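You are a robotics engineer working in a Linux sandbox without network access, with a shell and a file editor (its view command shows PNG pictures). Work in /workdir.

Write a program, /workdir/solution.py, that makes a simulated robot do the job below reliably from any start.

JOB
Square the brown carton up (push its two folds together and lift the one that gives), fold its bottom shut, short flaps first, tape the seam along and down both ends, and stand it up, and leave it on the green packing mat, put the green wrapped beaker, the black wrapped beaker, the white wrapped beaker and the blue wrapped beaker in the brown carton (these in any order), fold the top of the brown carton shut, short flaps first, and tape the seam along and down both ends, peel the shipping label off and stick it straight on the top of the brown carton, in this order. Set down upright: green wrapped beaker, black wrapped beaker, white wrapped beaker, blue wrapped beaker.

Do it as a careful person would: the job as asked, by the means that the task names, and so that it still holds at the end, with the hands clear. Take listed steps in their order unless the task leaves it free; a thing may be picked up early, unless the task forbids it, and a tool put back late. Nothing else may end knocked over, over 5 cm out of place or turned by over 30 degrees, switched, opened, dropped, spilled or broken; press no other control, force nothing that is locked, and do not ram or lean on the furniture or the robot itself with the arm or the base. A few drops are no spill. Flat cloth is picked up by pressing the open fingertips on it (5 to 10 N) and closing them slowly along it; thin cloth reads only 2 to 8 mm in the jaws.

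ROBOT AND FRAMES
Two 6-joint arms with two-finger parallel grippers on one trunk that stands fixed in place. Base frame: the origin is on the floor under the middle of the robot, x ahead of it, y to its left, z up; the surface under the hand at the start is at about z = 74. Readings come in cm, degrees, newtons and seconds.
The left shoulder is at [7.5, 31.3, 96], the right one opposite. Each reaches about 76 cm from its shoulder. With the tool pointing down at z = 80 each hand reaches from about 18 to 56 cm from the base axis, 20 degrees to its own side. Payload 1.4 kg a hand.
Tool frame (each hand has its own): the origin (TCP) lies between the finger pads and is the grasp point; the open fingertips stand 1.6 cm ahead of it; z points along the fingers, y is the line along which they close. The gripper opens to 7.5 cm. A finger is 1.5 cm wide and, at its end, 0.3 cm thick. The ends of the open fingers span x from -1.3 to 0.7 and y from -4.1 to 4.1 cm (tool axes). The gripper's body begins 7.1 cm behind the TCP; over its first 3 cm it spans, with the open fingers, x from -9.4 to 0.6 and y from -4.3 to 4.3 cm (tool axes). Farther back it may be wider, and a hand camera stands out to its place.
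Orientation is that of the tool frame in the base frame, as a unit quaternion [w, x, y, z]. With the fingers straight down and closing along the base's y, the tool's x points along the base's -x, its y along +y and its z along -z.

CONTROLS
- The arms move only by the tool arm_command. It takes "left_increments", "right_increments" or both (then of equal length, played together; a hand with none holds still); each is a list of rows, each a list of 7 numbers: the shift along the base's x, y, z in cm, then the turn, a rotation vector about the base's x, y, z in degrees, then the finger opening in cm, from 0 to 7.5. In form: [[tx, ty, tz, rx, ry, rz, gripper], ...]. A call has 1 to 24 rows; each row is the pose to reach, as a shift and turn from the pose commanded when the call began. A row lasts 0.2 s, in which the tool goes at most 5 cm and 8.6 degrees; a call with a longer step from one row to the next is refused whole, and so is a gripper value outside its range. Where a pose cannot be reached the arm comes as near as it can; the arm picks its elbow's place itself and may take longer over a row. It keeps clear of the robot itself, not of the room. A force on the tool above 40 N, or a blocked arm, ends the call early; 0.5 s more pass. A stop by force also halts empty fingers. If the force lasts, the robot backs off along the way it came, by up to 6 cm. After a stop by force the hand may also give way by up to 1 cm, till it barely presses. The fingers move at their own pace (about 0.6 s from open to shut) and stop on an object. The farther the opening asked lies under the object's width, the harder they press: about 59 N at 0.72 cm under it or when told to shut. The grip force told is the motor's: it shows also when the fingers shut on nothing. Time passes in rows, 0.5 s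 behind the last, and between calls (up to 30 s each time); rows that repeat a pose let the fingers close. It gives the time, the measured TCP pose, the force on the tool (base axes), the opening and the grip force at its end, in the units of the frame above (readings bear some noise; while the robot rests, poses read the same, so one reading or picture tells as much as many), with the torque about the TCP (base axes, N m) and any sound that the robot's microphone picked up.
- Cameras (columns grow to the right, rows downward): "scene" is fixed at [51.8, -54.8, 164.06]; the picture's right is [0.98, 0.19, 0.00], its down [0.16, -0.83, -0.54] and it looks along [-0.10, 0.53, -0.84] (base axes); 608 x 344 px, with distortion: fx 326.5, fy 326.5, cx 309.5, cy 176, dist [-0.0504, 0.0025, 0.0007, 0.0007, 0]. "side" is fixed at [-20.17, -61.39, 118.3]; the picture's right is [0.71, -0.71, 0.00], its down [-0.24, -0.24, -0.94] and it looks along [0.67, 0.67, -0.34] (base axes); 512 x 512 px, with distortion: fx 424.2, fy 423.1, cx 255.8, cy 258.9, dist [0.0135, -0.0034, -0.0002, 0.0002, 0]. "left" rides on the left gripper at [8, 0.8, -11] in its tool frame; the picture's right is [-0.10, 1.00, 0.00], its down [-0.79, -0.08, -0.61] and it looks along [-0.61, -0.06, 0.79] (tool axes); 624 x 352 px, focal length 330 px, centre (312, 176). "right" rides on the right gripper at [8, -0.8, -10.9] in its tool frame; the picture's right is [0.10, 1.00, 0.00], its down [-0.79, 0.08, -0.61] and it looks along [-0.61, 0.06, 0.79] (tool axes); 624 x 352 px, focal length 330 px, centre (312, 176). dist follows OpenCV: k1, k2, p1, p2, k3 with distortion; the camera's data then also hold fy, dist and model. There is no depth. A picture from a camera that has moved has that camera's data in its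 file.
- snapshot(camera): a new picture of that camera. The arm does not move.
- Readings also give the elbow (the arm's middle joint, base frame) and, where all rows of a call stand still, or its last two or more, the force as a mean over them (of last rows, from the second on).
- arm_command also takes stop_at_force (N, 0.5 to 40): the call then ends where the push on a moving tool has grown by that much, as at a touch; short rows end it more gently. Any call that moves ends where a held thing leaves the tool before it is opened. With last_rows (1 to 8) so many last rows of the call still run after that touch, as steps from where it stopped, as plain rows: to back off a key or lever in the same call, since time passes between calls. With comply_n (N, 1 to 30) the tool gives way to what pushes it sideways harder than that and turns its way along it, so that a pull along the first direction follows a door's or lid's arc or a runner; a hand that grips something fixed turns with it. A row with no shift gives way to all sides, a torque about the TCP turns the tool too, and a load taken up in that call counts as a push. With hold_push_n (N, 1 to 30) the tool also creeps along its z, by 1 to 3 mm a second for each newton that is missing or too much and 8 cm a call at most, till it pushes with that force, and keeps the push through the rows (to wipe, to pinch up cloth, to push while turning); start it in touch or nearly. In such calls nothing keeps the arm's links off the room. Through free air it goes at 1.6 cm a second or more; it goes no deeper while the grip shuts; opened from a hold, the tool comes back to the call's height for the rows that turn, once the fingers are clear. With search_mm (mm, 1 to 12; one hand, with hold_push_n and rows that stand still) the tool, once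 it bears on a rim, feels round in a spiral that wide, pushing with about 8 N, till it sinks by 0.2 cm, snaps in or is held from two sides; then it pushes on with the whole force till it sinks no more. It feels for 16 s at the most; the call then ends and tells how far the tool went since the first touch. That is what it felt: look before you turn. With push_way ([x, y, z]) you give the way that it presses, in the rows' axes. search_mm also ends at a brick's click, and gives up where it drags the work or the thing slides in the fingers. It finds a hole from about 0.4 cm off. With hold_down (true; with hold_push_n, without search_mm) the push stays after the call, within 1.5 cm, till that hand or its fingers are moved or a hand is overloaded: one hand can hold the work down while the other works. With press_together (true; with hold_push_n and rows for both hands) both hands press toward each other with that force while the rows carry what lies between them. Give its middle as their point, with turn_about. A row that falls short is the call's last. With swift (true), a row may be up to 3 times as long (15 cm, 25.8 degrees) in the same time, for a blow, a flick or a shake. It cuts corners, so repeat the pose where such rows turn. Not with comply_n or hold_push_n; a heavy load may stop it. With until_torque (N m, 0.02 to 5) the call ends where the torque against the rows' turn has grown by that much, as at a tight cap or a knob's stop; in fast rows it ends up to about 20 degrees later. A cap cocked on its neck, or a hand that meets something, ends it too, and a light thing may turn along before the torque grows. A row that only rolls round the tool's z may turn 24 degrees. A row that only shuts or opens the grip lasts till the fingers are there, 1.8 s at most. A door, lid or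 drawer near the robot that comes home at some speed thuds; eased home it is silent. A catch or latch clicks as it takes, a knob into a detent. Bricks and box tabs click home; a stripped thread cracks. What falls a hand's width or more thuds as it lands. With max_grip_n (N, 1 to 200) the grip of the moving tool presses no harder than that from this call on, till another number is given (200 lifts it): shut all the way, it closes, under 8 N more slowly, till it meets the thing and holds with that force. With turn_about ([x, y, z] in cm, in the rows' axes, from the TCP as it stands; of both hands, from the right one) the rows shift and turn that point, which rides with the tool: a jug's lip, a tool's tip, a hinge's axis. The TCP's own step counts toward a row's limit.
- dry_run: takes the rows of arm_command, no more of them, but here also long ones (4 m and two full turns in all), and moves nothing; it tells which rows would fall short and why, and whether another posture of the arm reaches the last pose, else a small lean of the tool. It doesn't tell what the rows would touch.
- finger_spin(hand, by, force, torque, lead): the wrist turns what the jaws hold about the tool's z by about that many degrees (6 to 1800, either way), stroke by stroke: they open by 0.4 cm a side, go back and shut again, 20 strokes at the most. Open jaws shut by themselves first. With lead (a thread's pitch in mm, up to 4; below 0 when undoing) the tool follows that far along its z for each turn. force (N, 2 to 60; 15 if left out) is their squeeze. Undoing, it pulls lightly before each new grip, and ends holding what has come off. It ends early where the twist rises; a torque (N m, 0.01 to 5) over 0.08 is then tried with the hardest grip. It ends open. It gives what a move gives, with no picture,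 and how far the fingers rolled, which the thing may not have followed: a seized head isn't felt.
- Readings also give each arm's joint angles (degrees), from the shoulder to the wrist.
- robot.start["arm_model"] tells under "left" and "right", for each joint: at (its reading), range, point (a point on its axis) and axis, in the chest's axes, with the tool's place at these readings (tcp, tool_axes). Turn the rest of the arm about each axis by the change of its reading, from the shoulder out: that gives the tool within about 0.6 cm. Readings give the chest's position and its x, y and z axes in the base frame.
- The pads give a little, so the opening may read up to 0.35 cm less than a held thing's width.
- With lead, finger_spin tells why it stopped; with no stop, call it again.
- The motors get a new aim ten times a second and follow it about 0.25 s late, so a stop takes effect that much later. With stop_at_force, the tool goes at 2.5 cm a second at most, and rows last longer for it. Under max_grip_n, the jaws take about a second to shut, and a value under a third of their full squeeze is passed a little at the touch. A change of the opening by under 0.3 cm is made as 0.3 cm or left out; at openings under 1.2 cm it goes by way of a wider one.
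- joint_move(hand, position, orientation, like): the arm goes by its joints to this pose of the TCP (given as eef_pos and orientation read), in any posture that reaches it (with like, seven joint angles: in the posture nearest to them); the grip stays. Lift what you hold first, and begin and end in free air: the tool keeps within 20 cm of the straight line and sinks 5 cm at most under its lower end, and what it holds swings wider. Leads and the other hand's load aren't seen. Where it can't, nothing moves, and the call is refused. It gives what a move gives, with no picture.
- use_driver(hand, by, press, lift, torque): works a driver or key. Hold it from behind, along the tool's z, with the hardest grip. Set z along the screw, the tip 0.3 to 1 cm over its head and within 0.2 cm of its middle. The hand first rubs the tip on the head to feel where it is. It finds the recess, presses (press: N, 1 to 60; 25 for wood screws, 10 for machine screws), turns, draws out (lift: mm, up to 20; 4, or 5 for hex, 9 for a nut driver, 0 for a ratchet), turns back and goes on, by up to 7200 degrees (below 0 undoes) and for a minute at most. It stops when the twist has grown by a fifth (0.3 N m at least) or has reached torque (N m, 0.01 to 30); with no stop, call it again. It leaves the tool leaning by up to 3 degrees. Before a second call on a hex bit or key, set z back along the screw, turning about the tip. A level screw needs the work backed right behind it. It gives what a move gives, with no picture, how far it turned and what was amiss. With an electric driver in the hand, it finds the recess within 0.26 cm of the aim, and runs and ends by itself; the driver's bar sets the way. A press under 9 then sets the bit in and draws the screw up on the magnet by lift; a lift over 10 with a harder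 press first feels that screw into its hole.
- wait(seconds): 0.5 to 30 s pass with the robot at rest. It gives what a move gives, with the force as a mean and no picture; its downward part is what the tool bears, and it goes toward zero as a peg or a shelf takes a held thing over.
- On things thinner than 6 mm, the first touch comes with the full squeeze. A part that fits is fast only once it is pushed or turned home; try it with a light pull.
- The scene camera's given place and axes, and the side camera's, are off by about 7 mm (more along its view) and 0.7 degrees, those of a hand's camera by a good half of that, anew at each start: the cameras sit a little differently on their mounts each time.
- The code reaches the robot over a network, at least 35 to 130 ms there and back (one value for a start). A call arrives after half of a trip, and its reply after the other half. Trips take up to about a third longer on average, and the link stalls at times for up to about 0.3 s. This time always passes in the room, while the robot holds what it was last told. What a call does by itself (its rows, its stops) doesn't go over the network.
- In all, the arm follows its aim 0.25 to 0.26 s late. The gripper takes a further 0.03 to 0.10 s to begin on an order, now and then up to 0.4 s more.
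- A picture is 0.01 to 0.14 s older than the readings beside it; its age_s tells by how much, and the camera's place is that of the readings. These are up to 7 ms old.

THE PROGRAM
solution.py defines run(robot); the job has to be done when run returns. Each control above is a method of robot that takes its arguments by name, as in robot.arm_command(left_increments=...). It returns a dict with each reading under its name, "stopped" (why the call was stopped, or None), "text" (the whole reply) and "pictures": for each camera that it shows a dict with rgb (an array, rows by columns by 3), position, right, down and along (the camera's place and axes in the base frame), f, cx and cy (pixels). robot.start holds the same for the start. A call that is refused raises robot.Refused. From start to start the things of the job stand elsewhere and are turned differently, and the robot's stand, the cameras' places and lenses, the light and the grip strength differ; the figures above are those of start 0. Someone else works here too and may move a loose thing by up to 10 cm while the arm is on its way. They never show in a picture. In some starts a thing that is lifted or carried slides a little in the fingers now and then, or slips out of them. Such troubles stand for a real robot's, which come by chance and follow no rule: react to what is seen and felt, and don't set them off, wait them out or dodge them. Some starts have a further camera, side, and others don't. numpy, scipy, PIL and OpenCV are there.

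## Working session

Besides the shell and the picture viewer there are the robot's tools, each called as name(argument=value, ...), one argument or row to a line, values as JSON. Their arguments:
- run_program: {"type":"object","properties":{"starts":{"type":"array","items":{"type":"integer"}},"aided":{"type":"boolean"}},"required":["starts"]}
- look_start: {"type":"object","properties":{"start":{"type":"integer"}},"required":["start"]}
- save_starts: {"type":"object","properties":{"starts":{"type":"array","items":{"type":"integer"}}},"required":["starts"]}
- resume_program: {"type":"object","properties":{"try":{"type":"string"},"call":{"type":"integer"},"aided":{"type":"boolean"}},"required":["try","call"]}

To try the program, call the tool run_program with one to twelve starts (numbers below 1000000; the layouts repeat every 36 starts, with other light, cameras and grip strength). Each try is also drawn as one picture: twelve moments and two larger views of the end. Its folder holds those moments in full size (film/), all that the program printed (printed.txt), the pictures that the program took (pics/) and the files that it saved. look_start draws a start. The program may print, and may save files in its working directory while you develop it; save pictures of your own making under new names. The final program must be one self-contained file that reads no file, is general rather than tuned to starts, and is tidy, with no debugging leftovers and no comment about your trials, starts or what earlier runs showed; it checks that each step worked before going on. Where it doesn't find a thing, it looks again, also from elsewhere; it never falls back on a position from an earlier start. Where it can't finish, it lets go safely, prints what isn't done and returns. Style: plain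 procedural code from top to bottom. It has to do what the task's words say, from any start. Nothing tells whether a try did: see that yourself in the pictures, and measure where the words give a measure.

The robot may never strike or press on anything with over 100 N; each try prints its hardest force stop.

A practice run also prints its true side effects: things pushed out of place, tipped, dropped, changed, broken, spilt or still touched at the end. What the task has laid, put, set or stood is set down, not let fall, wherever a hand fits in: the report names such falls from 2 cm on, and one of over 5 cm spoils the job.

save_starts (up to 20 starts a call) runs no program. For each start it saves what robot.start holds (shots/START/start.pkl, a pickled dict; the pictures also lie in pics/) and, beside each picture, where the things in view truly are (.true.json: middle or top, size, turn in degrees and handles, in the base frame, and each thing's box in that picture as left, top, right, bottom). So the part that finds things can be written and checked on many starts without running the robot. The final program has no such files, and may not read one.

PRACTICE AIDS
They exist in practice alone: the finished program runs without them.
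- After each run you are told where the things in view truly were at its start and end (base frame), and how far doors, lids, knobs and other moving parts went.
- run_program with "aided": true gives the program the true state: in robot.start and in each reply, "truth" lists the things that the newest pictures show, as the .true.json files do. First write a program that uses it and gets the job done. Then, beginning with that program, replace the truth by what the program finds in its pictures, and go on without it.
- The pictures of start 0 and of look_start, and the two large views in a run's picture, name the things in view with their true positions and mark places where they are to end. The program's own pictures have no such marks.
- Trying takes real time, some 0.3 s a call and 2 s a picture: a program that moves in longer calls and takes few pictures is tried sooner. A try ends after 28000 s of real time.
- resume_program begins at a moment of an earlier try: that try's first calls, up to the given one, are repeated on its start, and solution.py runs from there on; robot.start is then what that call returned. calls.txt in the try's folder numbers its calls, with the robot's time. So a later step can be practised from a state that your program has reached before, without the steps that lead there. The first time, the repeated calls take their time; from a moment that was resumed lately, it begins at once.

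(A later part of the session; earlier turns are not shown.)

run_program(
  starts=[2,9,15,26,29,6,13,22],
  aided=true,
)

```text
start 2: the program ran to its end; ended at 1573 s after 700 calls; force stops 0; side effects: none; picture: runs/089_start2/film.png
truly, at the start (base frame, cm): brown carton middle [39.8, -20.9, 74.4], turned 30.0 degrees; green packing mat top [42.5, -20.0, 74.2], turned -90.0 degrees; green wrapped beaker middle [29.1, 5.2, 77.6], turned -40.0 degrees; brown carton inside top [42.0, -24.8, 82.1], turned 30.0 degrees; black wrapped beaker middle [41.7, 30.4, 77.6], turned -3.0 degrees; white wrapped beaker middle [47.3, 7.6, 77.6], turned -52.0 degrees; blue wrapped beaker middle [31.8, 24.9, 77.6], turned -65.0 degrees; shipping label middle [60.7, 10.4, 81.5], turned -77.0 degrees; brown carton left top flap middle [32.5, -15.3, 75.0], turned to 0.0 degrees (shut 90.0, open 0.0); brown carton front top flap middle [35.4, -13.2, 74.4], turned to 0.1 degrees (shut 90.0, open 0.0); brown carton left wall middle [36.7, -22.7, 75.0], turned to 2.0 degrees (shut 90.0, open 0.0); brown carton left bottom flap middle [40.9, -30.1, 75.0], turned to 0.0 degrees (shut 90.0, open 0.0); brown carton back top flap middle [48.4, -5.8, 75.3], turned to 0.0 degrees (shut 90.0, open 0.0); brown carton front bottom flap middle [44.2, -28.7, 74.4], turned to 0.0 degrees (shut 90.0, open 0.0); brown carton back wall middle [52.8, -13.5, 75.3], turned to 178.0 degrees (shut 90.0, open 0.0); brown carton right top flap middle [51.7, -4.4, 74.6], turned to 0.0 degrees (shut 90.0, open 0.0)
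truly, at the end (base frame, cm): brown carton middle [51.5, -12.4, 79.4], turned -87.0 degrees; green packing mat top [42.5, -20.0, 74.2], turned -90.0 degrees; green wrapped beaker middle [46.9, -19.7, 78.5], turned -59.0 degrees; brown carton inside top [43.9, -12.8, 75.0], turned -87.0 degrees; black wrapped beaker middle [39.5, -13.9, 78.1], turned -79.0 degrees; white wrapped beaker middle [39.8, -20.4, 78.5], turned -94.0 degrees; blue wrapped beaker middle [46.6, -13.5, 78.1], turned -123.0 degrees; shipping label middle [47.2, -13.5, 84.7], turned -178.0 degrees; brown carton right top flap middle [44.1, -20.4, 84.1], turned to 89.9 degrees (shut 90.0, open 0.0); brown carton right wall middle [44.4, -24.2, 79.4], turned to 88.0 degrees (shut 90.0, open 0.0); red tape gun middle [46.1, -56.1, 76.9], turned 23.0 degrees; brown carton back top flap middle [40.0, -13.5, 84.5], turned to 90.2 degrees (shut 90.0, open 0.0); brown carton back wall middle [36.2, -13.6, 79.4], turned to 92.0 degrees (shut 90.0, open 0.0); brown carton right bottom flap middle [44.1, -20.4, 74.7], turned to 89.7 degrees (shut 90.0, open 0.0); brown carton front top flap middle [47.7, -12.6, 84.5], turned to 90.1 degrees (shut 90.0, open 0.0); brown carton back bottom flap middle [40.0, -13.5, 74.4], turned to 90.0 degrees (shut 90.0, open 0.0)
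truly, parts that move: brown carton left top flap turns from 90 (shut) to 0 (open) degrees: 0 at the start, 0 to 143.9 on the way, 89.9 at the end; brown carton front top flap turns from 90 (shut) to 0 (open) degrees: 0.1 at the start, -1.4 to 90.3 on the way, 90.1 at the end; brown carton left wall turns from 90 (shut) to 0 (open) degrees: 2 at the start, 2 to 92.5 on the way, 88 at the end; brown carton left bottom flap turns from 90 (shut) to 0 (open) degrees: 0 at the start, 0 to 144.4 on the way, 89.7 at the end; brown carton back top flap turns from 90 (shut) to 0 (open) degrees: 0 at the start, 0 to 90.3 on the way, 90.2 at the end; brown carton front bottom flap turns from 90 (shut) to 0 (open) degrees: 0 at the start, -2.1 to 90.3 on the way, 90.2 at the end; brown carton back wall turns from 90 (shut) to 0 (open) degrees: 178 at the start, 45 to 178 on the way, 92 at the end; brown carton right top flap turns from 90 (shut) to 0 (open) degrees: 0 at the start, -0.1 to 105.5 on the way, 89.9 at the end

start 9: the program ran to its end; ended at 872 s after 404 calls; force stops 1, the hardest at 40 N; side effects: none; picture: runs/089_start9/film.png
truly, at the start (base frame, cm): brown carton middle [43.1, -10.0, 74.4], turned -110.0 degrees; green packing mat top [42.5, -10.0, 74.2], turned -90.0 degrees; green wrapped beaker middle [35.2, 23.1, 77.6], turned 169.0 degrees; brown carton inside top [39.0, -8.5, 82.0], turned -110.0 degrees; black wrapped beaker middle [43.5, 27.8, 77.6], turned -73.0 degrees; white wrapped beaker middle [49.6, 18.8, 77.6], turned -16.0 degrees; blue wrapped beaker middle [38.8, 38.7, 77.6], turned 112.0 degrees; shipping label middle [58.3, 26.2, 81.5], turned -85.0 degrees; brown carton front bottom flap middle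 [34.8, -7.0, 74.4], turned to 0.0 degrees (shut 90.0, open 0.0); brown carton left bottom flap middle [36.4, -3.8, 75.0], turned to 0.0 degrees (shut 90.0, open 0.0); brown carton back bottom flap middle [29.6, -21.0, 75.3], turned to 0.0 degrees (shut 90.0, open 0.0); brown carton left wall middle [44.4, -6.7, 75.0], turned to 2.0 degrees (shut 90.0, open 0.0); brown carton back wall middle [38.0, -24.1, 75.3], turned to 178.0 degrees (shut 90.0, open 0.0); brown carton right wall middle [36.7, -27.4, 74.6], turned to 2.0 degrees (shut 90.0, open 0.0); brown carton left top flap middle [52.3, -9.7, 75.0], turned to 0.0 degrees (shut 90.0, open 0.0); brown carton front top flap middle [51.5, -13.1, 74.4], turned to 0.0 degrees (shut 90.0, open 0.0)
truly, at the end (base frame, cm): brown carton middle [47.0, 9.8, 93.9], turned 12.0 degrees; green packing mat top [42.5, -10.0, 74.2], turned -90.0 degrees; green wrapped beaker middle [35.1, 23.2, 77.6], turned 169.0 degrees; brown carton inside top [46.2, 16.6, 88.2], turned 12.0 degrees; black wrapped beaker middle [43.5, 27.8, 77.6], turned -73.0 degrees; white wrapped beaker middle [50.4, 22.2, 77.6], turned -18.0 degrees; blue wrapped beaker middle [38.8, 38.7, 77.6], turned 112.0 degrees; shipping label middle [58.3, 26.2, 81.5], turned -85.0 degrees; brown carton back bottom flap middle [45.8, 21.0, 84.9], turned to 51.5 degrees (shut 90.0, open 0.0); brown carton front bottom flap middle [45.3, 17.6, 93.5], turned to 53.2 degrees (shut 90.0, open 0.0); brown carton left bottom flap middle [39.1, 15.4, 87.5], turned to 87.7 degrees (shut 90.0, open 0.0); red tape gun middle [45.9, -44.1, 76.9], turned 64.0 degrees; brown carton right bottom flap middle [53.4, 18.5, 89.2], turned to 87.6 degrees (shut 90.0, open 0.0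); brown carton left wall middle [36.5, 10.2, 85.4], turned to 89.2 degrees (shut 90.0, open 0.0); brown carton back wall middle [47.7, 15.3, 79.6], turned to 90.8 degrees (shut 90.0, open 0.0); label feeder middle [60.9, 26.4, 77.7], turned -85.0 degrees
truly, parts that move: brown carton front bottom flap turns from 90 (shut) to 0 (open) degrees: 0 at the start, 0 to 90.3 on the way, 53.2 at the end; brown carton left bottom flap turns from 90 (shut) to 0 (open) degrees: 0 at the start, -0.1 to 144.2 on the way, 87.7 at the end; brown carton back bottom flap turns from 90 (shut) to 0 (open) degrees: 0 at the start, 0 to 90.3 on the way, 51.5 at the end; brown carton left wall turns from 90 (shut) to 0 (open) degrees: 2 at the start, 2 to 92.5 on the way, 89.2 at the end; brown carton back wall turns from 90 (shut) to 0 (open) degrees: 178 at the start, 45 to 178 on the way, 90.8 at the end; brown carton right wall turns from 90 (shut) to 0 (open) degrees: 2 at the start, 2 to 135 on the way, 87.4 at the end; brown carton left top flap turns from 90 (shut) to 0 (open) degrees: 0 at the start, 0 to 1.4 on the way, 1.4 at the end; brown carton front top flap turns from 90 (shut) to 0 (open) degrees: 0 at the start, -0.8 to 3.7 on the way, 0.4 at the end

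start 15: the program ran to its end; ended at 1473 s after 667 calls; force stops 1, the hardest at 40 N; side effects: none; picture: runs/089_start15/film.png
truly, at the start (base frame, cm): brown carton middle [33.1, -16.3, 74.4], turned -76.0 degrees; green packing mat top [37.5, -15.0, 74.2], turned -90.0 degrees; green wrapped beaker middle [22.7, 11.3, 77.6], turned 46.0 degrees; brown carton inside top [28.8, -17.4, 82.0], turned -76.0 degrees; black wrapped beaker middle [36.6, 28.3, 77.6], turned -66.0 degrees; white wrapped beaker middle [24.6, 32.4, 77.6], turned -39.0 degrees; blue wrapped beaker middle [32.0, 16.4, 77.6], turned 97.0 degrees; shipping label middle [46.4, 17.0, 81.5], turned -100.0 degrees; brown carton left wall middle [32.3, -12.9, 75.0], turned to 2.0 degrees (shut 90.0, open 0.0); brown carton left bottom flap middle [24.0, -15.0, 75.0], turned to 0.0 degrees (shut 90.0, open 0.0); brown carton left top flap middle [40.5, -10.9, 75.0], turned to 0.0 degrees (shut 90.0, open 0.0); brown carton front bottom flap middle [24.5, -18.5, 74.4], turned to 0.0 degrees (shut 90.0, open 0.0); brown carton front top flap middle [41.7, -14.2, 74.4], turned to 0.0 degrees (shut 90.0, open 0.0); brown carton back wall middle [36.7, -30.9, 75.3], turned to 178.0 degrees (shut 90.0, open 0.0); brown carton back bottom flap middle [28.1, -33.0, 75.3], turned to 0.0 degrees (shut 90.0, open 0.0); brown carton back top flap middle [45.3, -28.7, 75.3], turned to 0.0 degrees (shut 90.0, open 0.0)
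truly, at the end (base frame, cm): brown carton middle [49.6, -10.8, 79.4], turned -85.0 degrees; green packing mat top [37.5, -15.0, 74.2], turned -90.0 degrees; green wrapped beaker middle [45.4, -11.7, 78.1], turned 68.0 degrees; brown carton inside top [42.0, -11.5, 75.0], turned -85.0 degrees; black wrapped beaker middle [39.0, -19.3, 78.5], turned -118.0 degrees; white wrapped beaker middle [38.4, -12.4, 78.1], turned 168.0 degrees; blue wrapped beaker middle [45.9, -18.4, 78.5], turned 68.0 degrees; shipping label middle [45.2, -12.5, 84.8], turned -174.0 degrees; red tape gun middle [45.1, -48.8, 76.9], turned 13.0 degrees; brown carton right top flap middle [42.6, -19.1, 84.1], turned to 89.9 degrees (shut 90.0, open 0.0); brown carton right wall middle [43.0, -22.8, 79.4], turned to 88.4 degrees (shut 90.0, open 0.0); brown carton back top flap middle [38.2, -12.2, 84.5], turned to 90.2 degrees (shut 90.0, open 0.0); brown carton back wall middle [34.4, -12.6, 79.4], turned to 91.6 degrees (shut 90.0, open 0.0); brown carton front top flap middle [45.8, -11.2, 84.5], turned to 90.2 degrees (shut 90.0, open 0.0); label feeder middle [48.9, 16.5, 77.7], turned -100.0 degrees; brown carton back bottom flap middle [38.2, -12.2, 74.4], turned to 90.0 degrees (shut 90.0, open 0.0)
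truly, parts that move: brown carton left wall turns from 90 (shut) to 0 (open) degrees: 2 at the start, 2 to 135 on the way, 88.4 at the end; brown carton left bottom flap turns from 90 (shut) to 0 (open) degrees: 0 at the start, 0 to 144.3 on the way, 89.7 at the end; brown carton left top flap turns from 90 (shut) to 0 (open) degrees: 0 at the start, 0 to 143 on the way, 89.9 at the end; brown carton front bottom flap turns from 90 (shut) to 0 (open) degrees: 0 at the start, 0 to 90.3 on the way, 90 at the end; brown carton front top flap turns from 90 (shut) to 0 (open) degrees: 0 at the start, -6.3 to 90.3 on the way, 90.2 at the end; brown carton back wall turns from 90 (shut) to 0 (open) degrees: 178 at the start, 45 to 178 on the way, 91.6 at the end; brown carton back bottom flap turns from 90 (shut) to 0 (open) degrees: 0 at the start, 0 to 90.3 on the way, 90 at the end; brown carton back top flap turns from 90 (shut) to 0 (open) degrees: 0 at the start, 0 to 90.3 on the way, 90.2 at the end

start 26: the program ran to its end; ended at 1514 s after 689 calls; force stops 0; side effects: none; picture: runs/089_start26/film.png
truly, at the start (base frame, cm): brown carton middle [33.8, -5.5, 74.4], turned -20.0 degrees; green packing mat top [37.5, -15.0, 74.2], turned -90.0 degrees; green wrapped beaker middle [31.3, 27.0, 77.6], turned -22.0 degrees; brown carton inside top [32.3, -9.7, 82.0], turned -20.0 degrees; black wrapped beaker middle [22.4, 33.2, 77.6], turned 164.0 degrees; white wrapped beaker middle [35.1, 17.0, 77.6], turned -178.0 degrees; blue wrapped beaker middle [25.0, 12.9, 77.6], turned 27.0 degrees; shipping label middle [50.8, 20.2, 81.5], turned -74.0 degrees; brown carton left bottom flap middle [27.6, -12.3, 75.0], turned to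 0.0 degrees (shut 90.0, open 0.0); brown carton left wall middle [30.5, -4.3, 75.0], turned to 2.0 degrees (shut 90.0, open 0.0); brown carton front bottom flap middle [30.8, -13.8, 74.4], turned to 0.0 degrees (shut 90.0, open 0.0); brown carton left top flap middle [33.4, 3.7, 75.0], turned to 0.0 degrees (shut 90.0, open 0.0); brown carton front top flap middle [36.8, 2.9, 74.4], turned to 0.0 degrees (shut 90.0, open 0.0); label feeder middle [53.2, 20.9, 77.7], turned -74.0 degrees; brown carton back bottom flap middle [44.9, -18.9, 75.3], turned to 0.0 degrees (shut 90.0, open 0.0); brown carton back wall middle [47.9, -10.6, 75.3], turned to 178.0 degrees (shut 90.0, open 0.0)
truly, at the end (base frame, cm): brown carton middle [49.7, -11.1, 79.4], turned -88.0 degrees; green packing mat top [37.5, -15.0, 74.2], turned -90.0 degrees; green wrapped beaker middle [37.7, -18.9, 78.5], turned -89.0 degrees; brown carton inside top [42.0, -11.4, 75.0], turned -88.0 degrees; black wrapped beaker middle [37.6, -12.3, 78.1], turned 166.0 degrees; white wrapped beaker middle [45.1, -18.3, 78.5], turned 153.0 degrees; blue wrapped beaker middle [44.6, -11.6, 78.2], turned 26.0 degrees; shipping label middle [44.8, -12.6, 84.7], turned -178.0 degrees; red tape gun middle [41.4, -51.0, 76.9], turned 2.0 degrees; brown carton right top flap middle [42.2, -19.1, 84.1], turned to 89.9 degrees (shut 90.0, open 0.0); brown carton right wall middle [42.5, -22.9, 79.4], turned to 87.6 degrees (shut 90.0, open 0.0); brown carton back top flap middle [38.2, -12.1, 84.5], turned to 90.2 degrees (shut 90.0, open 0.0); brown carton back wall middle [34.4, -12.3, 79.4], turned to 92.4 degrees (shut 90.0, open 0.0); brown carton front top flap middle [45.9, -11.2, 84.5], turned to 90.3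 degrees (shut 90.0, open 0.0); label feeder middle [53.3, 20.9, 77.7], turned -74.0 degrees; brown carton back bottom flap middle [38.2, -12.1, 74.4], turned to 90.0 degrees (shut 90.0, open 0.0)
truly, parts that move: brown carton left bottom flap turns from 90 (shut) to 0 (open) degrees: 0 at the start, 0 to 144.6 on the way, 89.7 at the end; brown carton left wall turns from 90 (shut) to 0 (open) degrees: 2 at the start, 2 to 135 on the way, 87.6 at the end; brown carton front bottom flap turns from 90 (shut) to 0 (open) degrees: 0 at the start, -1.2 to 90.3 on the way, 90 at the end; brown carton left top flap turns from 90 (shut) to 0 (open) degrees: 0 at the start, 0 to 143.7 on the way, 89.9 at the end; brown carton front top flap turns from 90 (shut) to 0 (open) degrees: 0 at the start, -2.3 to 90.3 on the way, 90.3 at the end; brown carton back bottom flap turns from 90 (shut) to 0 (open) degrees: 0 at the start, -1.2 to 90.3 on the way, 90 at the end; brown carton back wall turns from 90 (shut) to 0 (open) degrees: 178 at the start, 45 to 178 on the way, 92.4 at the end; brown carton back top flap turns from 90 (shut) to 0 (open) degrees: 0 at the start, 0 to 90.3 on the way, 90.2 at the end

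start 29: the program ran to its end; ended at 1452 s after 659 calls; force stops 0; side effects: none; picture: runs/089_start29/film.png
truly, at the start (base frame, cm): brown carton middle [36.3, -1.6, 74.4], turned -10.0 degrees; green packing mat top [37.5, -10.0, 74.2], turned -90.0 degrees; green wrapped beaker middle [61.3, 12.0, 77.6], turned 81.0 degrees; brown carton inside top [35.6, -6.0, 82.0], turned -10.0 degrees; black wrapped beaker middle [26.3, 23.2, 77.6], turned 99.0 degrees; white wrapped beaker middle [44.3, 25.6, 77.6], turned 150.0 degrees; blue wrapped beaker middle [28.1, 38.8, 77.6], turned 0.0 degrees; shipping label middle [53.9, 25.4, 81.5], turned -80.0 degrees; brown carton left bottom flap middle [31.4, -9.4, 75.0], turned to 0.0 degrees (shut 90.0, open 0.0); brown carton left wall middle [32.8, -1.1, 75.0], turned to 2.0 degrees (shut 90.0, open 0.0); brown carton front bottom flap middle [34.8, -10.4, 74.4], turned to 0.0 degrees (shut 90.0, open 0.0); brown carton left top flap middle [34.2, 7.3, 75.0], turned to 0.0 degrees (shut 90.0, open 0.0); brown carton front top flap middle [37.8, 7.1, 74.4], turned to 0.0 degrees (shut 90.0, open 0.0); brown carton back bottom flap middle [49.6, -12.9, 75.3], turned to 0.0 degrees (shut 90.0, open 0.0); brown carton back wall middle [51.1, -4.1, 75.3], turned to 178.0 degrees (shut 90.0, open 0.0); label feeder middle [56.5, 25.8, 77.7], turned -80.0 degrees
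truly, at the end (base frame, cm): brown carton middle [49.7, -11.3, 79.4], turned -89.0 degrees; green packing mat top [37.5, -10.0, 74.2], turned -90.0 degrees; green wrapped beaker middle [44.9, -11.8, 78.2], turned 42.0 degrees; brown carton inside top [42.1, -11.4, 75.0], turned -89.0 degrees; black wrapped beaker middle [45.0, -18.4, 78.5], turned -17.0 degrees; white wrapped beaker middle [37.8, -18.7, 78.5], turned 83.0 degrees; blue wrapped beaker middle [37.8, -11.9, 78.1], turned -148.0 degrees; shipping label middle [45.4, -12.1, 84.7], turned -179.0 degrees; red tape gun middle [37.3, -44.5, 76.9], turned 4.0 degrees; brown carton right top flap middle [42.1, -19.1, 84.1], turned to 89.9 degrees (shut 90.0, open 0.0); brown carton right wall middle [42.3, -22.9, 79.4], turned to 88.1 degrees (shut 90.0, open 0.0); brown carton back top flap middle [38.2, -12.0, 84.5], turned to 90.2 degrees (shut 90.0, open 0.0); brown carton back wall middle [34.4, -12.1, 79.4], turned to 91.9 degrees (shut 90.0, open 0.0); brown carton front top flap middle [45.9, -11.3, 84.5], turned to 89.9 degrees (shut 90.0, open 0.0); label feeder middle [56.5, 25.8, 77.7], turned -80.0 degrees; brown carton back bottom flap middle [38.2, -12.0, 74.4], turned to 90.0 degrees (shut 90.0, open 0.0)
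truly, parts that move: brown carton left bottom flap turns from 90 (shut) to 0 (open) degrees: 0 at the start, 0 to 144.6 on the way, 89.7 at the end; brown carton left wall turns from 90 (shut) to 0 (open) degrees: 2 at the start, 2 to 135 on the way, 88.1 at the end; brown carton front bottom flap turns from 90 (shut) to 0 (open) degrees: 0 at the start, 0 to 90.3 on the way, 90 at the end; brown carton left top flap turns from 90 (shut) to 0 (open) degrees: 0 at the start, 0 to 143.1 on the way, 89.9 at the end; brown carton front top flap turns from 90 (shut) to 0 (open) degrees: 0 at the start, -1.8 to 90.3 on the way, 89.9 at the end; brown carton back bottom flap turns from 90 (shut) to 0 (open) degrees: 0 at the start, 0 to 90.3 on the way, 90 at the end; brown carton back wall turns from 90 (shut) to 0 (open) degrees: 178 at the start, 45 to 178 on the way, 91.9 at the end; brown carton back top flap turns from 90 (shut) to 0 (open) degrees: 0 at the start, -1.3 to 90.3 on the way, 90.2 at the end

start 6: the program ran to its end; ended at 1194 s after 540 calls; force stops 0; side effects: none; picture: runs/089_start6/film.png
truly, at the start (base frame, cm): brown carton middle [52.3, -4.0, 74.4], turned -106.0 degrees; green packing mat top [47.5, -10.0, 74.2], turned -90.0 degrees; green wrapped beaker middle [37.5, 19.4, 77.6], turned -106.0 degrees; brown carton inside top [48.0, -2.8, 82.0], turned -106.0 degrees; black wrapped beaker middle [34.5, 35.3, 77.6], turned -174.0 degrees; white wrapped beaker middle [36.4, 27.1, 77.6], turned 94.0 degrees; blue wrapped beaker middle [31.3, 0.5, 77.7], turned 20.0 degrees; shipping label middle [55.4, 23.6, 81.5], turned -58.0 degrees; brown carton back bottom flap middle [39.7, -16.1, 75.3], turned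 to 0.0 degrees (shut 90.0, open 0.0); brown carton right bottom flap middle [39.2, -19.6, 74.6], turned to -0.0 degrees (shut 90.0, open 0.0); brown carton front bottom flap middle [43.7, -1.6, 74.4], turned to 0.0 degrees (shut 90.0, open 0.0); brown carton left bottom flap middle [45.1, 1.7, 75.0], turned to 0.0 degrees (shut 90.0, open 0.0); label feeder middle [57.6, 24.9, 77.7], turned -58.0 degrees; brown carton back wall middle [48.3, -18.4, 75.3], turned to 178.0 degrees (shut 90.0, open 0.0); brown carton left wall middle [53.2, -0.6, 75.0], turned to 2.0 degrees (shut 90.0, open 0.0); brown carton back top flap middle [56.9, -20.8, 75.3], turned to 0.0 degrees (shut 90.0, open 0.0)
truly, at the end (base frame, cm): brown carton middle [49.0, -4.6, 79.4], turned -45.0 degrees; green packing mat top [47.5, -10.0, 74.2], turned -90.0 degrees; green wrapped beaker middle [50.7, -12.6, 78.5], turned -75.0 degrees; brown carton inside top [43.6, -10.0, 75.0], turned -45.0 degrees; black wrapped beaker middle [41.1, -12.7, 78.1], turned 138.0 degrees; white wrapped beaker middle [46.1, -17.7, 78.5], turned 105.0 degrees; blue wrapped beaker middle [46.5, -8.3, 78.1], turned 55.0 degrees; shipping label middle [55.4, 23.6, 81.5], turned -58.0 degrees; brown carton back top flap middle [40.6, -13.7, 86.9], turned to 51.4 degrees (shut 90.0, open 0.0); brown carton back wall middle [38.5, -15.8, 79.4], turned to 91.8 degrees (shut 90.0, open 0.0); brown carton left top flap middle [38.6, -4.9, 84.3], turned to 86.9 degrees (shut 90.0, open 0.0); brown carton right top flap middle [48.9, -15.5, 84.2], turned to 88.4 degrees (shut 90.0, open 0.0); brown carton back bottom flap middle [41.2, -13.1, 74.4], turned to 90.0 degrees (shut 90.0, open 0.0); brown carton left wall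 middle [35.8, -2.3, 79.4], turned to 88.2 degrees (shut 90.0, open 0.0); brown carton front top flap middle [49.1, -4.5, 88.3], turned to -1.2 degrees (shut 90.0, open 0.0); brown carton right wall middle [51.6, -18.1, 79.4], turned to 88.2 degrees (shut 90.0, open 0.0)
truly, parts that move: brown carton back bottom flap turns from 90 (shut) to 0 (open) degrees: 0 at the start, 0 to 90.3 on the way, 90 at the end; brown carton right bottom flap turns from 90 (shut) to 0 (open) degrees: -0 at the start, -0 to 142.9 on the way, 89.7 at the end; brown carton front bottom flap turns from 90 (shut) to 0 (open) degrees: 0 at the start, 0 to 90.3 on the way, 90 at the end; brown carton left bottom flap turns from 90 (shut) to 0 (open) degrees: 0 at the start, 0 to 145.1 on the way, 89.7 at the end; brown carton back wall turns from 90 (shut) to 0 (open) degrees: 178 at the start, 45 to 178 on the way, 91.8 at the end; brown carton left wall turns from 90 (shut) to 0 (open) degrees: 2 at the start, 2 to 135 on the way, 88.2 at the end; brown carton back top flap turns from 90 (shut) to 0 (open) degrees: 0 at the start, 0 to 90.3 on the way, 51.4 at the end; brown carton left top flap turns from 90 (shut) to 0 (open) degrees: 0 at the start, 0 to 143.6 on the way, 86.9 at the end

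start 13: the program ran to its end; ended at 1459 s after 642 calls; force stops 0; side effects: none; picture: runs/089_start13/film.png
truly, at the start (base frame, cm): brown carton middle [43.2, -12.7, 74.4], turned -79.0 degrees; green packing mat top [47.5, -15.0, 74.2], turned -90.0 degrees; green wrapped beaker middle [35.8, 16.1, 77.6], turned 50.0 degrees; brown carton inside top [38.9, -13.6, 82.0], turned -79.0 degrees; black wrapped beaker middle [52.0, 20.3, 77.6], turned -172.0 degrees; white wrapped beaker middle [44.3, 35.4, 77.6], turned -105.0 degrees; blue wrapped beaker middle [59.8, 29.2, 77.6], turned -137.0 degrees; shipping label middle [64.8, 15.7, 81.5], turned -80.0 degrees; brown carton left bottom flap middle [34.2, -10.9, 75.0], turned to 0.0 degrees (shut 90.0, open 0.0); brown carton front bottom flap middle [34.5, -14.4, 74.4], turned to 0.0 degrees (shut 90.0, open 0.0); brown carton left wall middle [42.6, -9.3, 75.0], turned to 2.0 degrees (shut 90.0, open 0.0); brown carton back bottom flap middle [37.4, -29.1, 75.3], turned to 0.0 degrees (shut 90.0, open 0.0); brown carton left top flap middle [50.9, -7.6, 75.0], turned to 0.0 degrees (shut 90.0, open 0.0); brown carton right bottom flap middle [38.5, -32.5, 74.6], turned to -0.0 degrees (shut 90.0, open 0.0); brown carton back wall middle [46.1, -27.4, 75.3], turned to 178.0 degrees (shut 90.0, open 0.0); brown carton front top flap middle [52.0, -11.0, 74.4], turned to 0.0 degrees (shut 90.0, open 0.0)
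truly, at the end (base frame, cm): brown carton middle [51.3, -11.2, 79.4], turned -86.0 degrees; green packing mat top [47.5, -15.0, 74.2], turned -90.0 degrees; green wrapped beaker middle [47.7, -18.5, 78.5], turned 22.0 degrees; brown carton inside top [43.6, -11.7, 75.0], turned -86.0 degrees; black wrapped beaker middle [40.9, -19.7, 78.5], turned 131.0 degrees; white wrapped beaker middle [47.3, -11.9, 78.1], turned -177.0 degrees; blue wrapped beaker middle [40.1, -12.7, 78.2], turned 156.0 degrees; shipping label middle [47.0, -12.8, 84.7], turned -177.0 degrees; brown carton right top flap middle [44.1, -19.3, 84.1], turned to 89.9 degrees (shut 90.0, open 0.0); brown carton right wall middle [44.4, -23.1, 79.4], turned to 88.5 degrees (shut 90.0, open 0.0); red tape gun middle [52.0, -48.1, 76.9], turned 16.0 degrees; brown carton back top flap middle [39.8, -12.4, 84.5], turned to 90.2 degrees (shut 90.0, open 0.0); brown carton back wall middle [36.0, -12.6, 79.4], turned to 91.5 degrees (shut 90.0, open 0.0); brown carton right bottom flap middle [44.1, -19.3, 74.7], turned to 89.7 degrees (shut 90.0, open 0.0); brown carton front top flap middle [47.5, -11.5, 84.5], turned to 90.2 degrees (shut 90.0, open 0.0); brown carton back bottom flap middle [39.8, -12.4, 74.4], turned to 90.0 degrees (shut 90.0, open 0.0)
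truly, parts that move: brown carton left bottom flap turns from 90 (shut) to 0 (open) degrees: 0 at the start, 0 to 145.2 on the way, 89.7 at the end; brown carton front bottom flap turns from 90 (shut) to 0 (open) degrees: 0 at the start, 0 to 90.3 on the way, 90 at the end; brown carton left wall turns from 90 (shut) to 0 (open) degrees: 2 at the start, 2 to 92.5 on the way, 88.5 at the end; brown carton back bottom flap turns from 90 (shut) to 0 (open) degrees: 0 at the start, 0 to 90.3 on the way, 90 at the end; brown carton left top flap turns from 90 (shut) to 0 (open) degrees: 0 at the start, 0 to 144.6 on the way, 89.9 at the end; brown carton right bottom flap turns from 90 (shut) to 0 (open) degrees: -0 at the start, -0 to 142.6 on the way, 89.7 at the end; brown carton back wall turns from 90 (shut) to 0 (open) degrees: 178 at the start, 45 to 178 on the way, 91.5 at the end; brown carton front top flap turns from 90 (shut) to 0 (open) degrees: 0 at the start, -3.8 to 90.3 on the way, 90.2 at the end

start 22: the program ran to its end; ended at 1884 s after 849 calls; force stops 1, the hardest at 41 N; side effects: none; picture: runs/089_start22/film.png
truly, at the start (base frame, cm): brown carton middle [42.1, -13.4, 74.4], turned -95.0 degrees; green packing mat top [47.5, -15.0, 74.2], turned -90.0 degrees; green wrapped beaker middle [42.1, 15.0, 77.6], turned -116.0 degrees; brown carton inside top [37.7, -13.0, 82.0], turned -95.0 degrees; black wrapped beaker middle [32.9, 21.0, 77.6], turned 136.0 degrees; white wrapped beaker middle [53.4, 33.6, 77.6], turned 82.0 degrees; blue wrapped beaker middle [45.7, 35.3, 77.6], turned 173.0 degrees; shipping label middle [56.6, 20.0, 81.5], turned -87.0 degrees; brown carton left bottom flap middle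 [34.0, -9.1, 75.0], turned to 0.0 degrees (shut 90.0, open 0.0); brown carton front bottom flap middle [33.3, -12.6, 74.4], turned to 0.0 degrees (shut 90.0, open 0.0); brown carton left wall middle [42.4, -9.9, 75.0], turned to 2.0 degrees (shut 90.0, open 0.0); brown carton back bottom flap middle [32.0, -27.5, 75.3], turned to 0.0 degrees (shut 90.0, open 0.0); brown carton left top flap middle [50.9, -10.6, 75.0], turned to 0.0 degrees (shut 90.0, open 0.0); brown carton front top flap middle [51.0, -14.2, 74.4], turned to 0.0 degrees (shut 90.0, open 0.0); brown carton right bottom flap middle [32.1, -31.1, 74.6], turned to -0.0 degrees (shut 90.0, open 0.0); brown carton back wall middle [40.8, -28.3, 75.3], turned to 178.0 degrees (shut 90.0, open 0.0)
truly, at the end (base frame, cm): brown carton middle [47.9, -1.5, 79.4], turned -51.0 degrees; green packing mat top [47.5, -15.0, 74.2], turned -90.0 degrees; green wrapped beaker middle [49.3, -9.8, 78.5], turned -120.0 degrees; brown carton inside top [42.0, -6.4, 75.0], turned -51.0 degrees; black wrapped beaker middle [44.1, -14.4, 78.5], turned 128.0 degrees; white wrapped beaker middle [39.8, -9.2, 78.1], turned 54.0 degrees; blue wrapped beaker middle [45.1, -4.6, 78.1], turned 137.0 degrees; shipping label middle [56.6, 20.0, 81.5], turned -87.0 degrees; brown carton back top flap middle [39.4, -9.3, 84.5], turned to 90.3 degrees (shut 90.0, open 0.0); brown carton back wall middle [36.4, -11.7, 79.4], turned to 92.5 degrees (shut 90.0, open 0.0); brown carton left top flap middle [37.6, -0.8, 84.1], turned to 90.0 degrees (shut 90.0, open 0.0); brown carton right top flap middle [46.7, -12.4, 84.1], turned to 90.0 degrees (shut 90.0, open 0.0); brown carton front top flap middle [45.0, -4.0, 84.5], turned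 to 90.3 degrees (shut 90.0, open 0.0); brown carton left wall middle [35.1, 2.0, 79.4], turned to 87.5 degrees (shut 90.0, open 0.0); brown carton right wall middle [49.2, -15.3, 79.4], turned to 87.5 degrees (shut 90.0, open 0.0); brown carton back bottom flap middle [39.4, -9.3, 74.4], turned to 90.0 degrees (shut 90.0, open 0.0)
truly, parts that move: brown carton left bottom flap turns from 90 (shut) to 0 (open) degrees: 0 at the start, 0 to 144.2 on the way, 89.7 at the end; brown carton front bottom flap turns from 90 (shut) to 0 (open) degrees: 0 at the start, -1 to 90.3 on the way, 90 at the end; brown carton left wall turns from 90 (shut) to 0 (open) degrees: 2 at the start, 2 to 92.6 on the way, 87.5 at the end; brown carton back bottom flap turns from 90 (shut) to 0 (open) degrees: 0 at the start, -1.4 to 90.3 on the way, 90 at the end; brown carton left top flap turns from 90 (shut) to 0 (open) degrees: 0 at the start, 0 to 143.5 on the way, 90 at the end; brown carton front top flap turns from 90 (shut) to 0 (open) degrees: 0 at the start, -3.2 to 90.3 on the way, 90.3 at the end; brown carton right bottom flap turns from 90 (shut) to 0 (open) degrees: -0 at the start, -0 to 142.7 on the way, 89.7 at the end; brown carton back wall turns from 90 (shut) to 0 (open) degrees: 178 at the start, 45 to 178 on the way, 92.5 at the end
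```

```bash
cd /workdir; cat q.sh; ./q.sh 089 'Hitch|FAILED|DONE|label|slide|passed|left the' 200; echo; tail -n 14 runs/089_start9/printed.txt | cut -c1-260; echo; tail -n 9 runs/089_start6/printed.txt | cut -c1-260; echo; tail -n 22 runs/089_start22/printed.txt | cut -c1-260
```

```text
#!/bin/bash
# q.sh N [pattern] : filtered prints of run N
for d in runs/$1*; do echo "== $d"; grep -oE "${2:-(Hitch|FAILED|ALL DONE|tape \[|lean |span|straddle|short \[|flaps \[|in0|label q|off \[|calibrated|#[0-9]+ ).*}" $d/printed.txt | sed 's/  */ /g' | cut -c1-${3:-170} | tr '\n' ';'; echo; done
== runs/089_start13
slide;slide;label;DONE;
== runs/089_start15
slide;slide;label;passed;Hitch;DONE;
== runs/089_start2
slide;slide;label;DONE;
== runs/089_start22
slide;slide;left the;Hitch;slide;Hitch;slide;Hitch;passed;Hitch;slide;slide;Hitch;FAILED;
== runs/089_start26
slide;slide;label;DONE;
== runs/089_start29
slide;Hitch;slide;label;DONE;
== runs/089_start6
slide;left the;Hitch;FAILED;
== runs/089_start9
Hitch;Hitch;Hitch;passed;Hitch;slide;Hitch;FAILED;

span 34.5
  lying[44.7 -5.1] h-1 s-3 q0.45 e[-0.6 0.4] dh-0 th92 
[s2 250] lean 70 84 [-14, -14, -14, -14]
  bottom open[43.0 -9.3] h1 s0 q0.41 e[-0.5 0.3] dh0 th90 
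short [139, 134]
  bottom half shut[43.1 -9.5] h0 s0 q0.42 e[-0.6 0.2] dh-0 th90 b=0 f=0 l=88 r=86
[s3 315]   bottom half shut[44.0 -8.7] h44 s0 q0.43 e[-0.4 0.4] dh-0 th90 b=0 f=0 l=87 r=86
straddle -0.4
slide0.6 Hitch: the tape does not take on the end wall
  bottom shut[52.1 3.8] h70 s0 q0.09 e[4.8 -8.7] dh-32 th89 
  bottom shut[49.1 10.8] h101 s0 q0.17 e[1.7 -1.8] dh-1 th89 
  bottom shut[48.8 12.4] h102 s0 q0.19 e[1.5 -0.1] dh-0 th89 
FAILED Failed('the carton is not to be seen as it should be') [('tape_bottom', 1808), ('seal', 1791), ('find_carton', 958), ('search', 920)]
                                                                                                                                                                                                                                                                    

seat [-0.3  0.1 -0.3] 0.72
seat [-0.4 -0.   0.1] 0.66
seat [-0.2 -0.  -0.3] 0.78
  top open[43.0 -16.7] h-1 s0 q0.41 e[-0.1 0.2] dh1 th88 
[s6 477] short [139, 100]
  top half shut[42.9 -16.5] h-1 s0 q0.45 e[-0.2 0.4] dh0 th88 b=52 f=-1 l=87 r=88
[s7 518]   top half shut[43.6 -9.8] h46 s0 q0.46 e[-0.1 0.4] dh1 th88 b=51 f=-1 l=87 r=88
FAILED Failed('the tape gun is not to be seen as it should be') [('tape_top', 1856), ('seal', 1789), ('ready_gun', 1773), ('bring_gun', 1759), ('find_gun', 1026)]
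                                                                                                                                                                                                                                                                    

   #660 left SHORT: row 1 (row 1: the arm would meet the robot's body; short by 1.0 cm and 1.0 degrees)
   #661 left SHORT: row 1 (row 1: the arm would meet the robot's body; short by 1.2 cm and 2.0 degrees)
   #662 left SHORT: row 1 (row 1: the arm would meet the robot's body; short by 1.0 cm and 1.0 degrees)
  shut[42.1 -8.9] h43 s0 q0.50 e[0.5 -0.1] dh-0 th88 
straddle 0.5
slide-1.4 Hitch: the tape gun has slid in the fingers
  shut[43.1 -7.7] h39 s0 q0.47 e[0.3 -0.2] dh-0 th88 
  tape 0.99 0.99 0.99 1.00
   #714 stopped in row 11 (left hand): the force on the tool passed its limit at 41 N (the readings are from after the stop); the commanded pose is now the measured one
Hitch: a hand met something
  shut[43.3 -7.8] h40 s0 q0.51 e[0.5 -0.3] dh0 th88 
  shut[42.8 -8.8] h47 s0 q0.51 e[0.5 -0.1] dh0 th88 
straddle -0.3
slide0.2 #762:rr #765:r #766:rr #769:rrr #770:r #776:snap   shut[43.6 -7.7] h43 s0 q0.57 e[0.4 -0.0] dh0 th88 
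  tape 1.24 1.25 1.00 1.00
  shut[43.1 -8.6] h48 s0 q0.58 e[0.6 -0.1] dh0 th88 
straddle -0.2
slide0.0 Hitch: the tape does not take on the end wall
  shut[42.6 -6.8] h40 s0 q0.53 e[0.5 -0.2] dh1 th88 
  tape 1.24 1.24 1.00 1.00
FAILED Failed('the tape does not hold the seam and both ends') [('tape_top', 1856), ('seal', 1793)]
                                                                                                                                                                                                                                                                    
```

```bash
cd /workdir && for s in 9 22 6; do echo "=== $s"; sed 's/   */ /g' runs/089_start$s/printed.txt | cut -c1-230 | grep -n -B3 -A2 -E "Hitch" | head -48; done; for s in 15 29; do echo == $s;  sed 's/   */ /g' runs/089_start$s/printed.txt | cut -c1-230 | grep -n -B3 -A2 -E "Hitch|label q" | head -24; done
```

```text
=== 9
3-[s1 73] off [-0.71 0.34]
4- flat[45.0 -12.2] h4 s0 q0.57 e[-0.5 0.2] dh-0 th2 
5-span 25.5
6:Hitch: the fold did not give
7- flat[43.8 -1.7] h-0 s0 q0.57 e[-0.6 0.4] dh1 th2 
8- flat[44.7 -11.1] h-2 s0 q0.59 e[-0.7 0.2] dh1 th2 
9- flat[44.5 -14.2] h-2 s0 q0.56 e[-0.6 0.3] dh0 th2 
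10- #131 stopped in row 8 (right hand): the arm was blocked (hand on something outside); the commanded pose is now the measured one
11-span 24.3
12:Hitch: the fold did not give
13- flat[45.3 0.1] h-9 s0 q0.55 e[-0.6 0.3] dh0 th2 
14- flat[45.7 -10.5] h-2 s0 q0.58 e[-0.8 0.2] dh1 th2 
15- flat[44.6 -14.4] h-2 s0 q0.56 e[-0.7 0.2] dh0 th2 
16- #171 stopped in row 8 (right hand): the arm was blocked (hand on something outside); the commanded pose is now the measured one
17-span 23.5
18:Hitch: the fold did not give
19- flat[45.7 1.5] h-7 s0 q0.52 e[-0.7 0.3] dh0 th2 
20- flat[46.1 -8.0] h-2 s0 q0.58 e[-0.7 0.4] dh-0 th2 
21- flat[44.4 -15.9] h-1 s0 q0.56 e[-0.6 0.3] dh1 th2 
22- flat[44.2 -14.9] h-1 s0 q0.55 e[-0.7 0.2] dh1 th2 
23- #219 stopped in row 10 (left hand): the force on the tool passed its limit at 40 N (the readings are from after the stop); the commanded pose is now the measured one
24:Hitch: a hand met something
25- flat[44.3 -14.9] h-1 s0 q0.58 e[-0.6 0.3] dh1 th2 
26-span 34.5
--
31- bottom half shut[43.1 -9.5] h0 s0 q0.42 e[-0.6 0.2] dh-0 th90 b=0 f=0 l=88 r=86
32-[s3 315] bottom half shut[44.0 -8.7] h44 s0 q0.43 e[-0.4 0.4] dh-0 th90 b=0 f=0 l=87 r=86
33-straddle -0.4
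34:slide0.6 Hitch: the tape does not take on the end wall
35- bottom shut[52.1 3.8] h70 s0 q0.09 e[4.8 -8.7] dh-32 th89 
36- bottom shut[49.1 10.8] h101 s0 q0.17 e[1.7 -1.8] dh-1 th89 
=== 22
26-seat [-0.3 0.1 -0.4] 0.74
27-seat [-0.4 0.1 -0.2] 0.7
28- #501 stopped in row 6 (left hand): the held thing left the tool; the commanded pose is now the measured one
29:Hitch: the white beaker slipped out
30-seat [-0.3 -0. -0.4] 0.94
31- top open[42.9 -16.8] h-0 s0 q0.44 e[0.7 -0.0] dh1 th88 
--
33- top half shut[42.9 -16.7] h-1 s0 q0.42 e[0.6 0.0] dh-0 th88 b=52 f=-1 l=87 r=89
34-[s7 583] top half shut[43.2 -9.4] h47 s0 q0.46 e[0.6 0.1] dh1 th88 b=52 f=-1 l=87 r=89
35-straddle -0.3
36:slide-0.2 Hitch: the tape does not take on the end wall
37- shut[40.5 -7.1] h35 s0 q0.44 e[0.3 -0.1] dh1 th88 
38- tape 1.00 0.99 0.99 1.00
--
46- #662 left SHORT: row 1 (row 1: the arm would meet the robot's body; short by 1.0 cm and 1.0 degrees)
47- shut[42.1 -8.9] h43 s0 q0.50 e[0.5 -0.1] dh-0 th88 
48-straddle 0.5
49:slide-1.4 Hitch: the tape gun has slid in the fingers
50- shut[43.1 -7.7] h39 s0 q0.47 e[0.3 -0.2] dh-0 th88 
51- tape 0.99 0.99 0.99 1.00
52- #714 stopped in row 11 (left hand): the force on the tool passed its limit at 41 N (the readings are from after the stop); the commanded pose is now the measured one
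53:Hitch: a hand met something
54- shut[43.3 -7.8] h40 s0 q0.51 e[0.5 -0.3] dh0 th88 
55- shut[42.8 -8.8] h47 s0 q0.51 e[0.5 -0.1] dh0 th88 
--
58- tape 1.24 1.25 1.00 1.00
59- shut[43.1 -8.6] h48 s0 q0.58 e[0.6 -0.1] dh0 th88 
60-straddle -0.2
61:slide0.0 Hitch: the tape does not take on the end wall
62- shut[42.6 -6.8] h40 s0 q0.53 e[0.5 -0.2] dh1 th88 
63- tape 1.24 1.24 1.00 1.00
=== 6
12-[s3 199] bottom half shut[43.3 -9.1] h47 s0 q0.45 e[-0.1 0.3] dh-0 th89 b=-0 f=0 l=88 r=87
13-straddle -0.5
14-slide0.0 #259:rr #261:r #263:r #266:rrr #267:rr #270:r #271:r #273:snap #280 heard: thud / stopped in row 12 (right hand): the held thing left the tool; the commanded pose is now the measured one
15:Hitch: the tape gun slipped out
16- bottom shut[43.5 -9.0] h49 s0 q0.50 e[-0.2 0.3] dh-0 th88 
17- tape 1.23 1.22 1.25 1.25
== 15
33-#572:rsnap slide0.2 #575:r #578:r #579:r #582:rrr #583:rr #586:r #587:r #589:snap shut[40.6 -9.8] h46 s0 q0.58 e[-0.5 -0.3] dh0 th88 
34- tape 1.24 1.24 1.25 1.28
35-[s8 605] shut[40.5 -9.6] h45 s0 q0.54 e[-0.6 -0.2] dh-0 th88 
36: label q0.97 [3.2 -1.1 10.5] 90
37-[s9 634] #646 right SHORT: row 1 (row 1: the arm can't take that pose from this posture; short by 0.0 cm and 4.0 degrees)
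38- #647 stopped in row 3 (right hand): the force on the tool passed its limit at 40 N (the readings are from after the stop); the commanded pose is now the measured one
39:Hitch: a hand met something
40- shut[41.4 -11.7] h5 s0 q0.56 e[-0.6 0.0] dh0 th88 
41-[s10 667] ALL DONE t=1473
== 29
22- top open[42.8 -16.7] h-2 s0 q0.42 e[0.2 0.1] dh0 th88 
23-[s5 339] seat [-0.4 0.1 -0.4] 0.77
24-seat [-0.2 0.1 -0.2] 0.73
25:Hitch: the green beaker has been moved
26-seat [-0.5 0. -0.4] 0.8
27-seat [-0.2 0.1 -0.1] 0.7
--
33-#567:rsnap slide1.0 #570:rr #573:r #574:rr #577:rr #578:rr #579:r #581:r #582:r #583:snapr #587:snap shut[42.1 -9.2] h46 s0 q0.58 e[0.2 -0.1] dh-0 th88 
34- tape 1.23 1.23 1.24 1.28
35-[s8 599] shut[42.0 -9.1] h47 s0 q0.53 e[0.1 -0.1] dh0 th88 
36: label q0.90 [3.4 -0.5 10.6] 88
37-[s9 628] shut[42.2 -11.7] h1 s0 q0.57 e[0.2 0.0] dh0 th88 
38-[s10 659] ALL DONE t=1452
```

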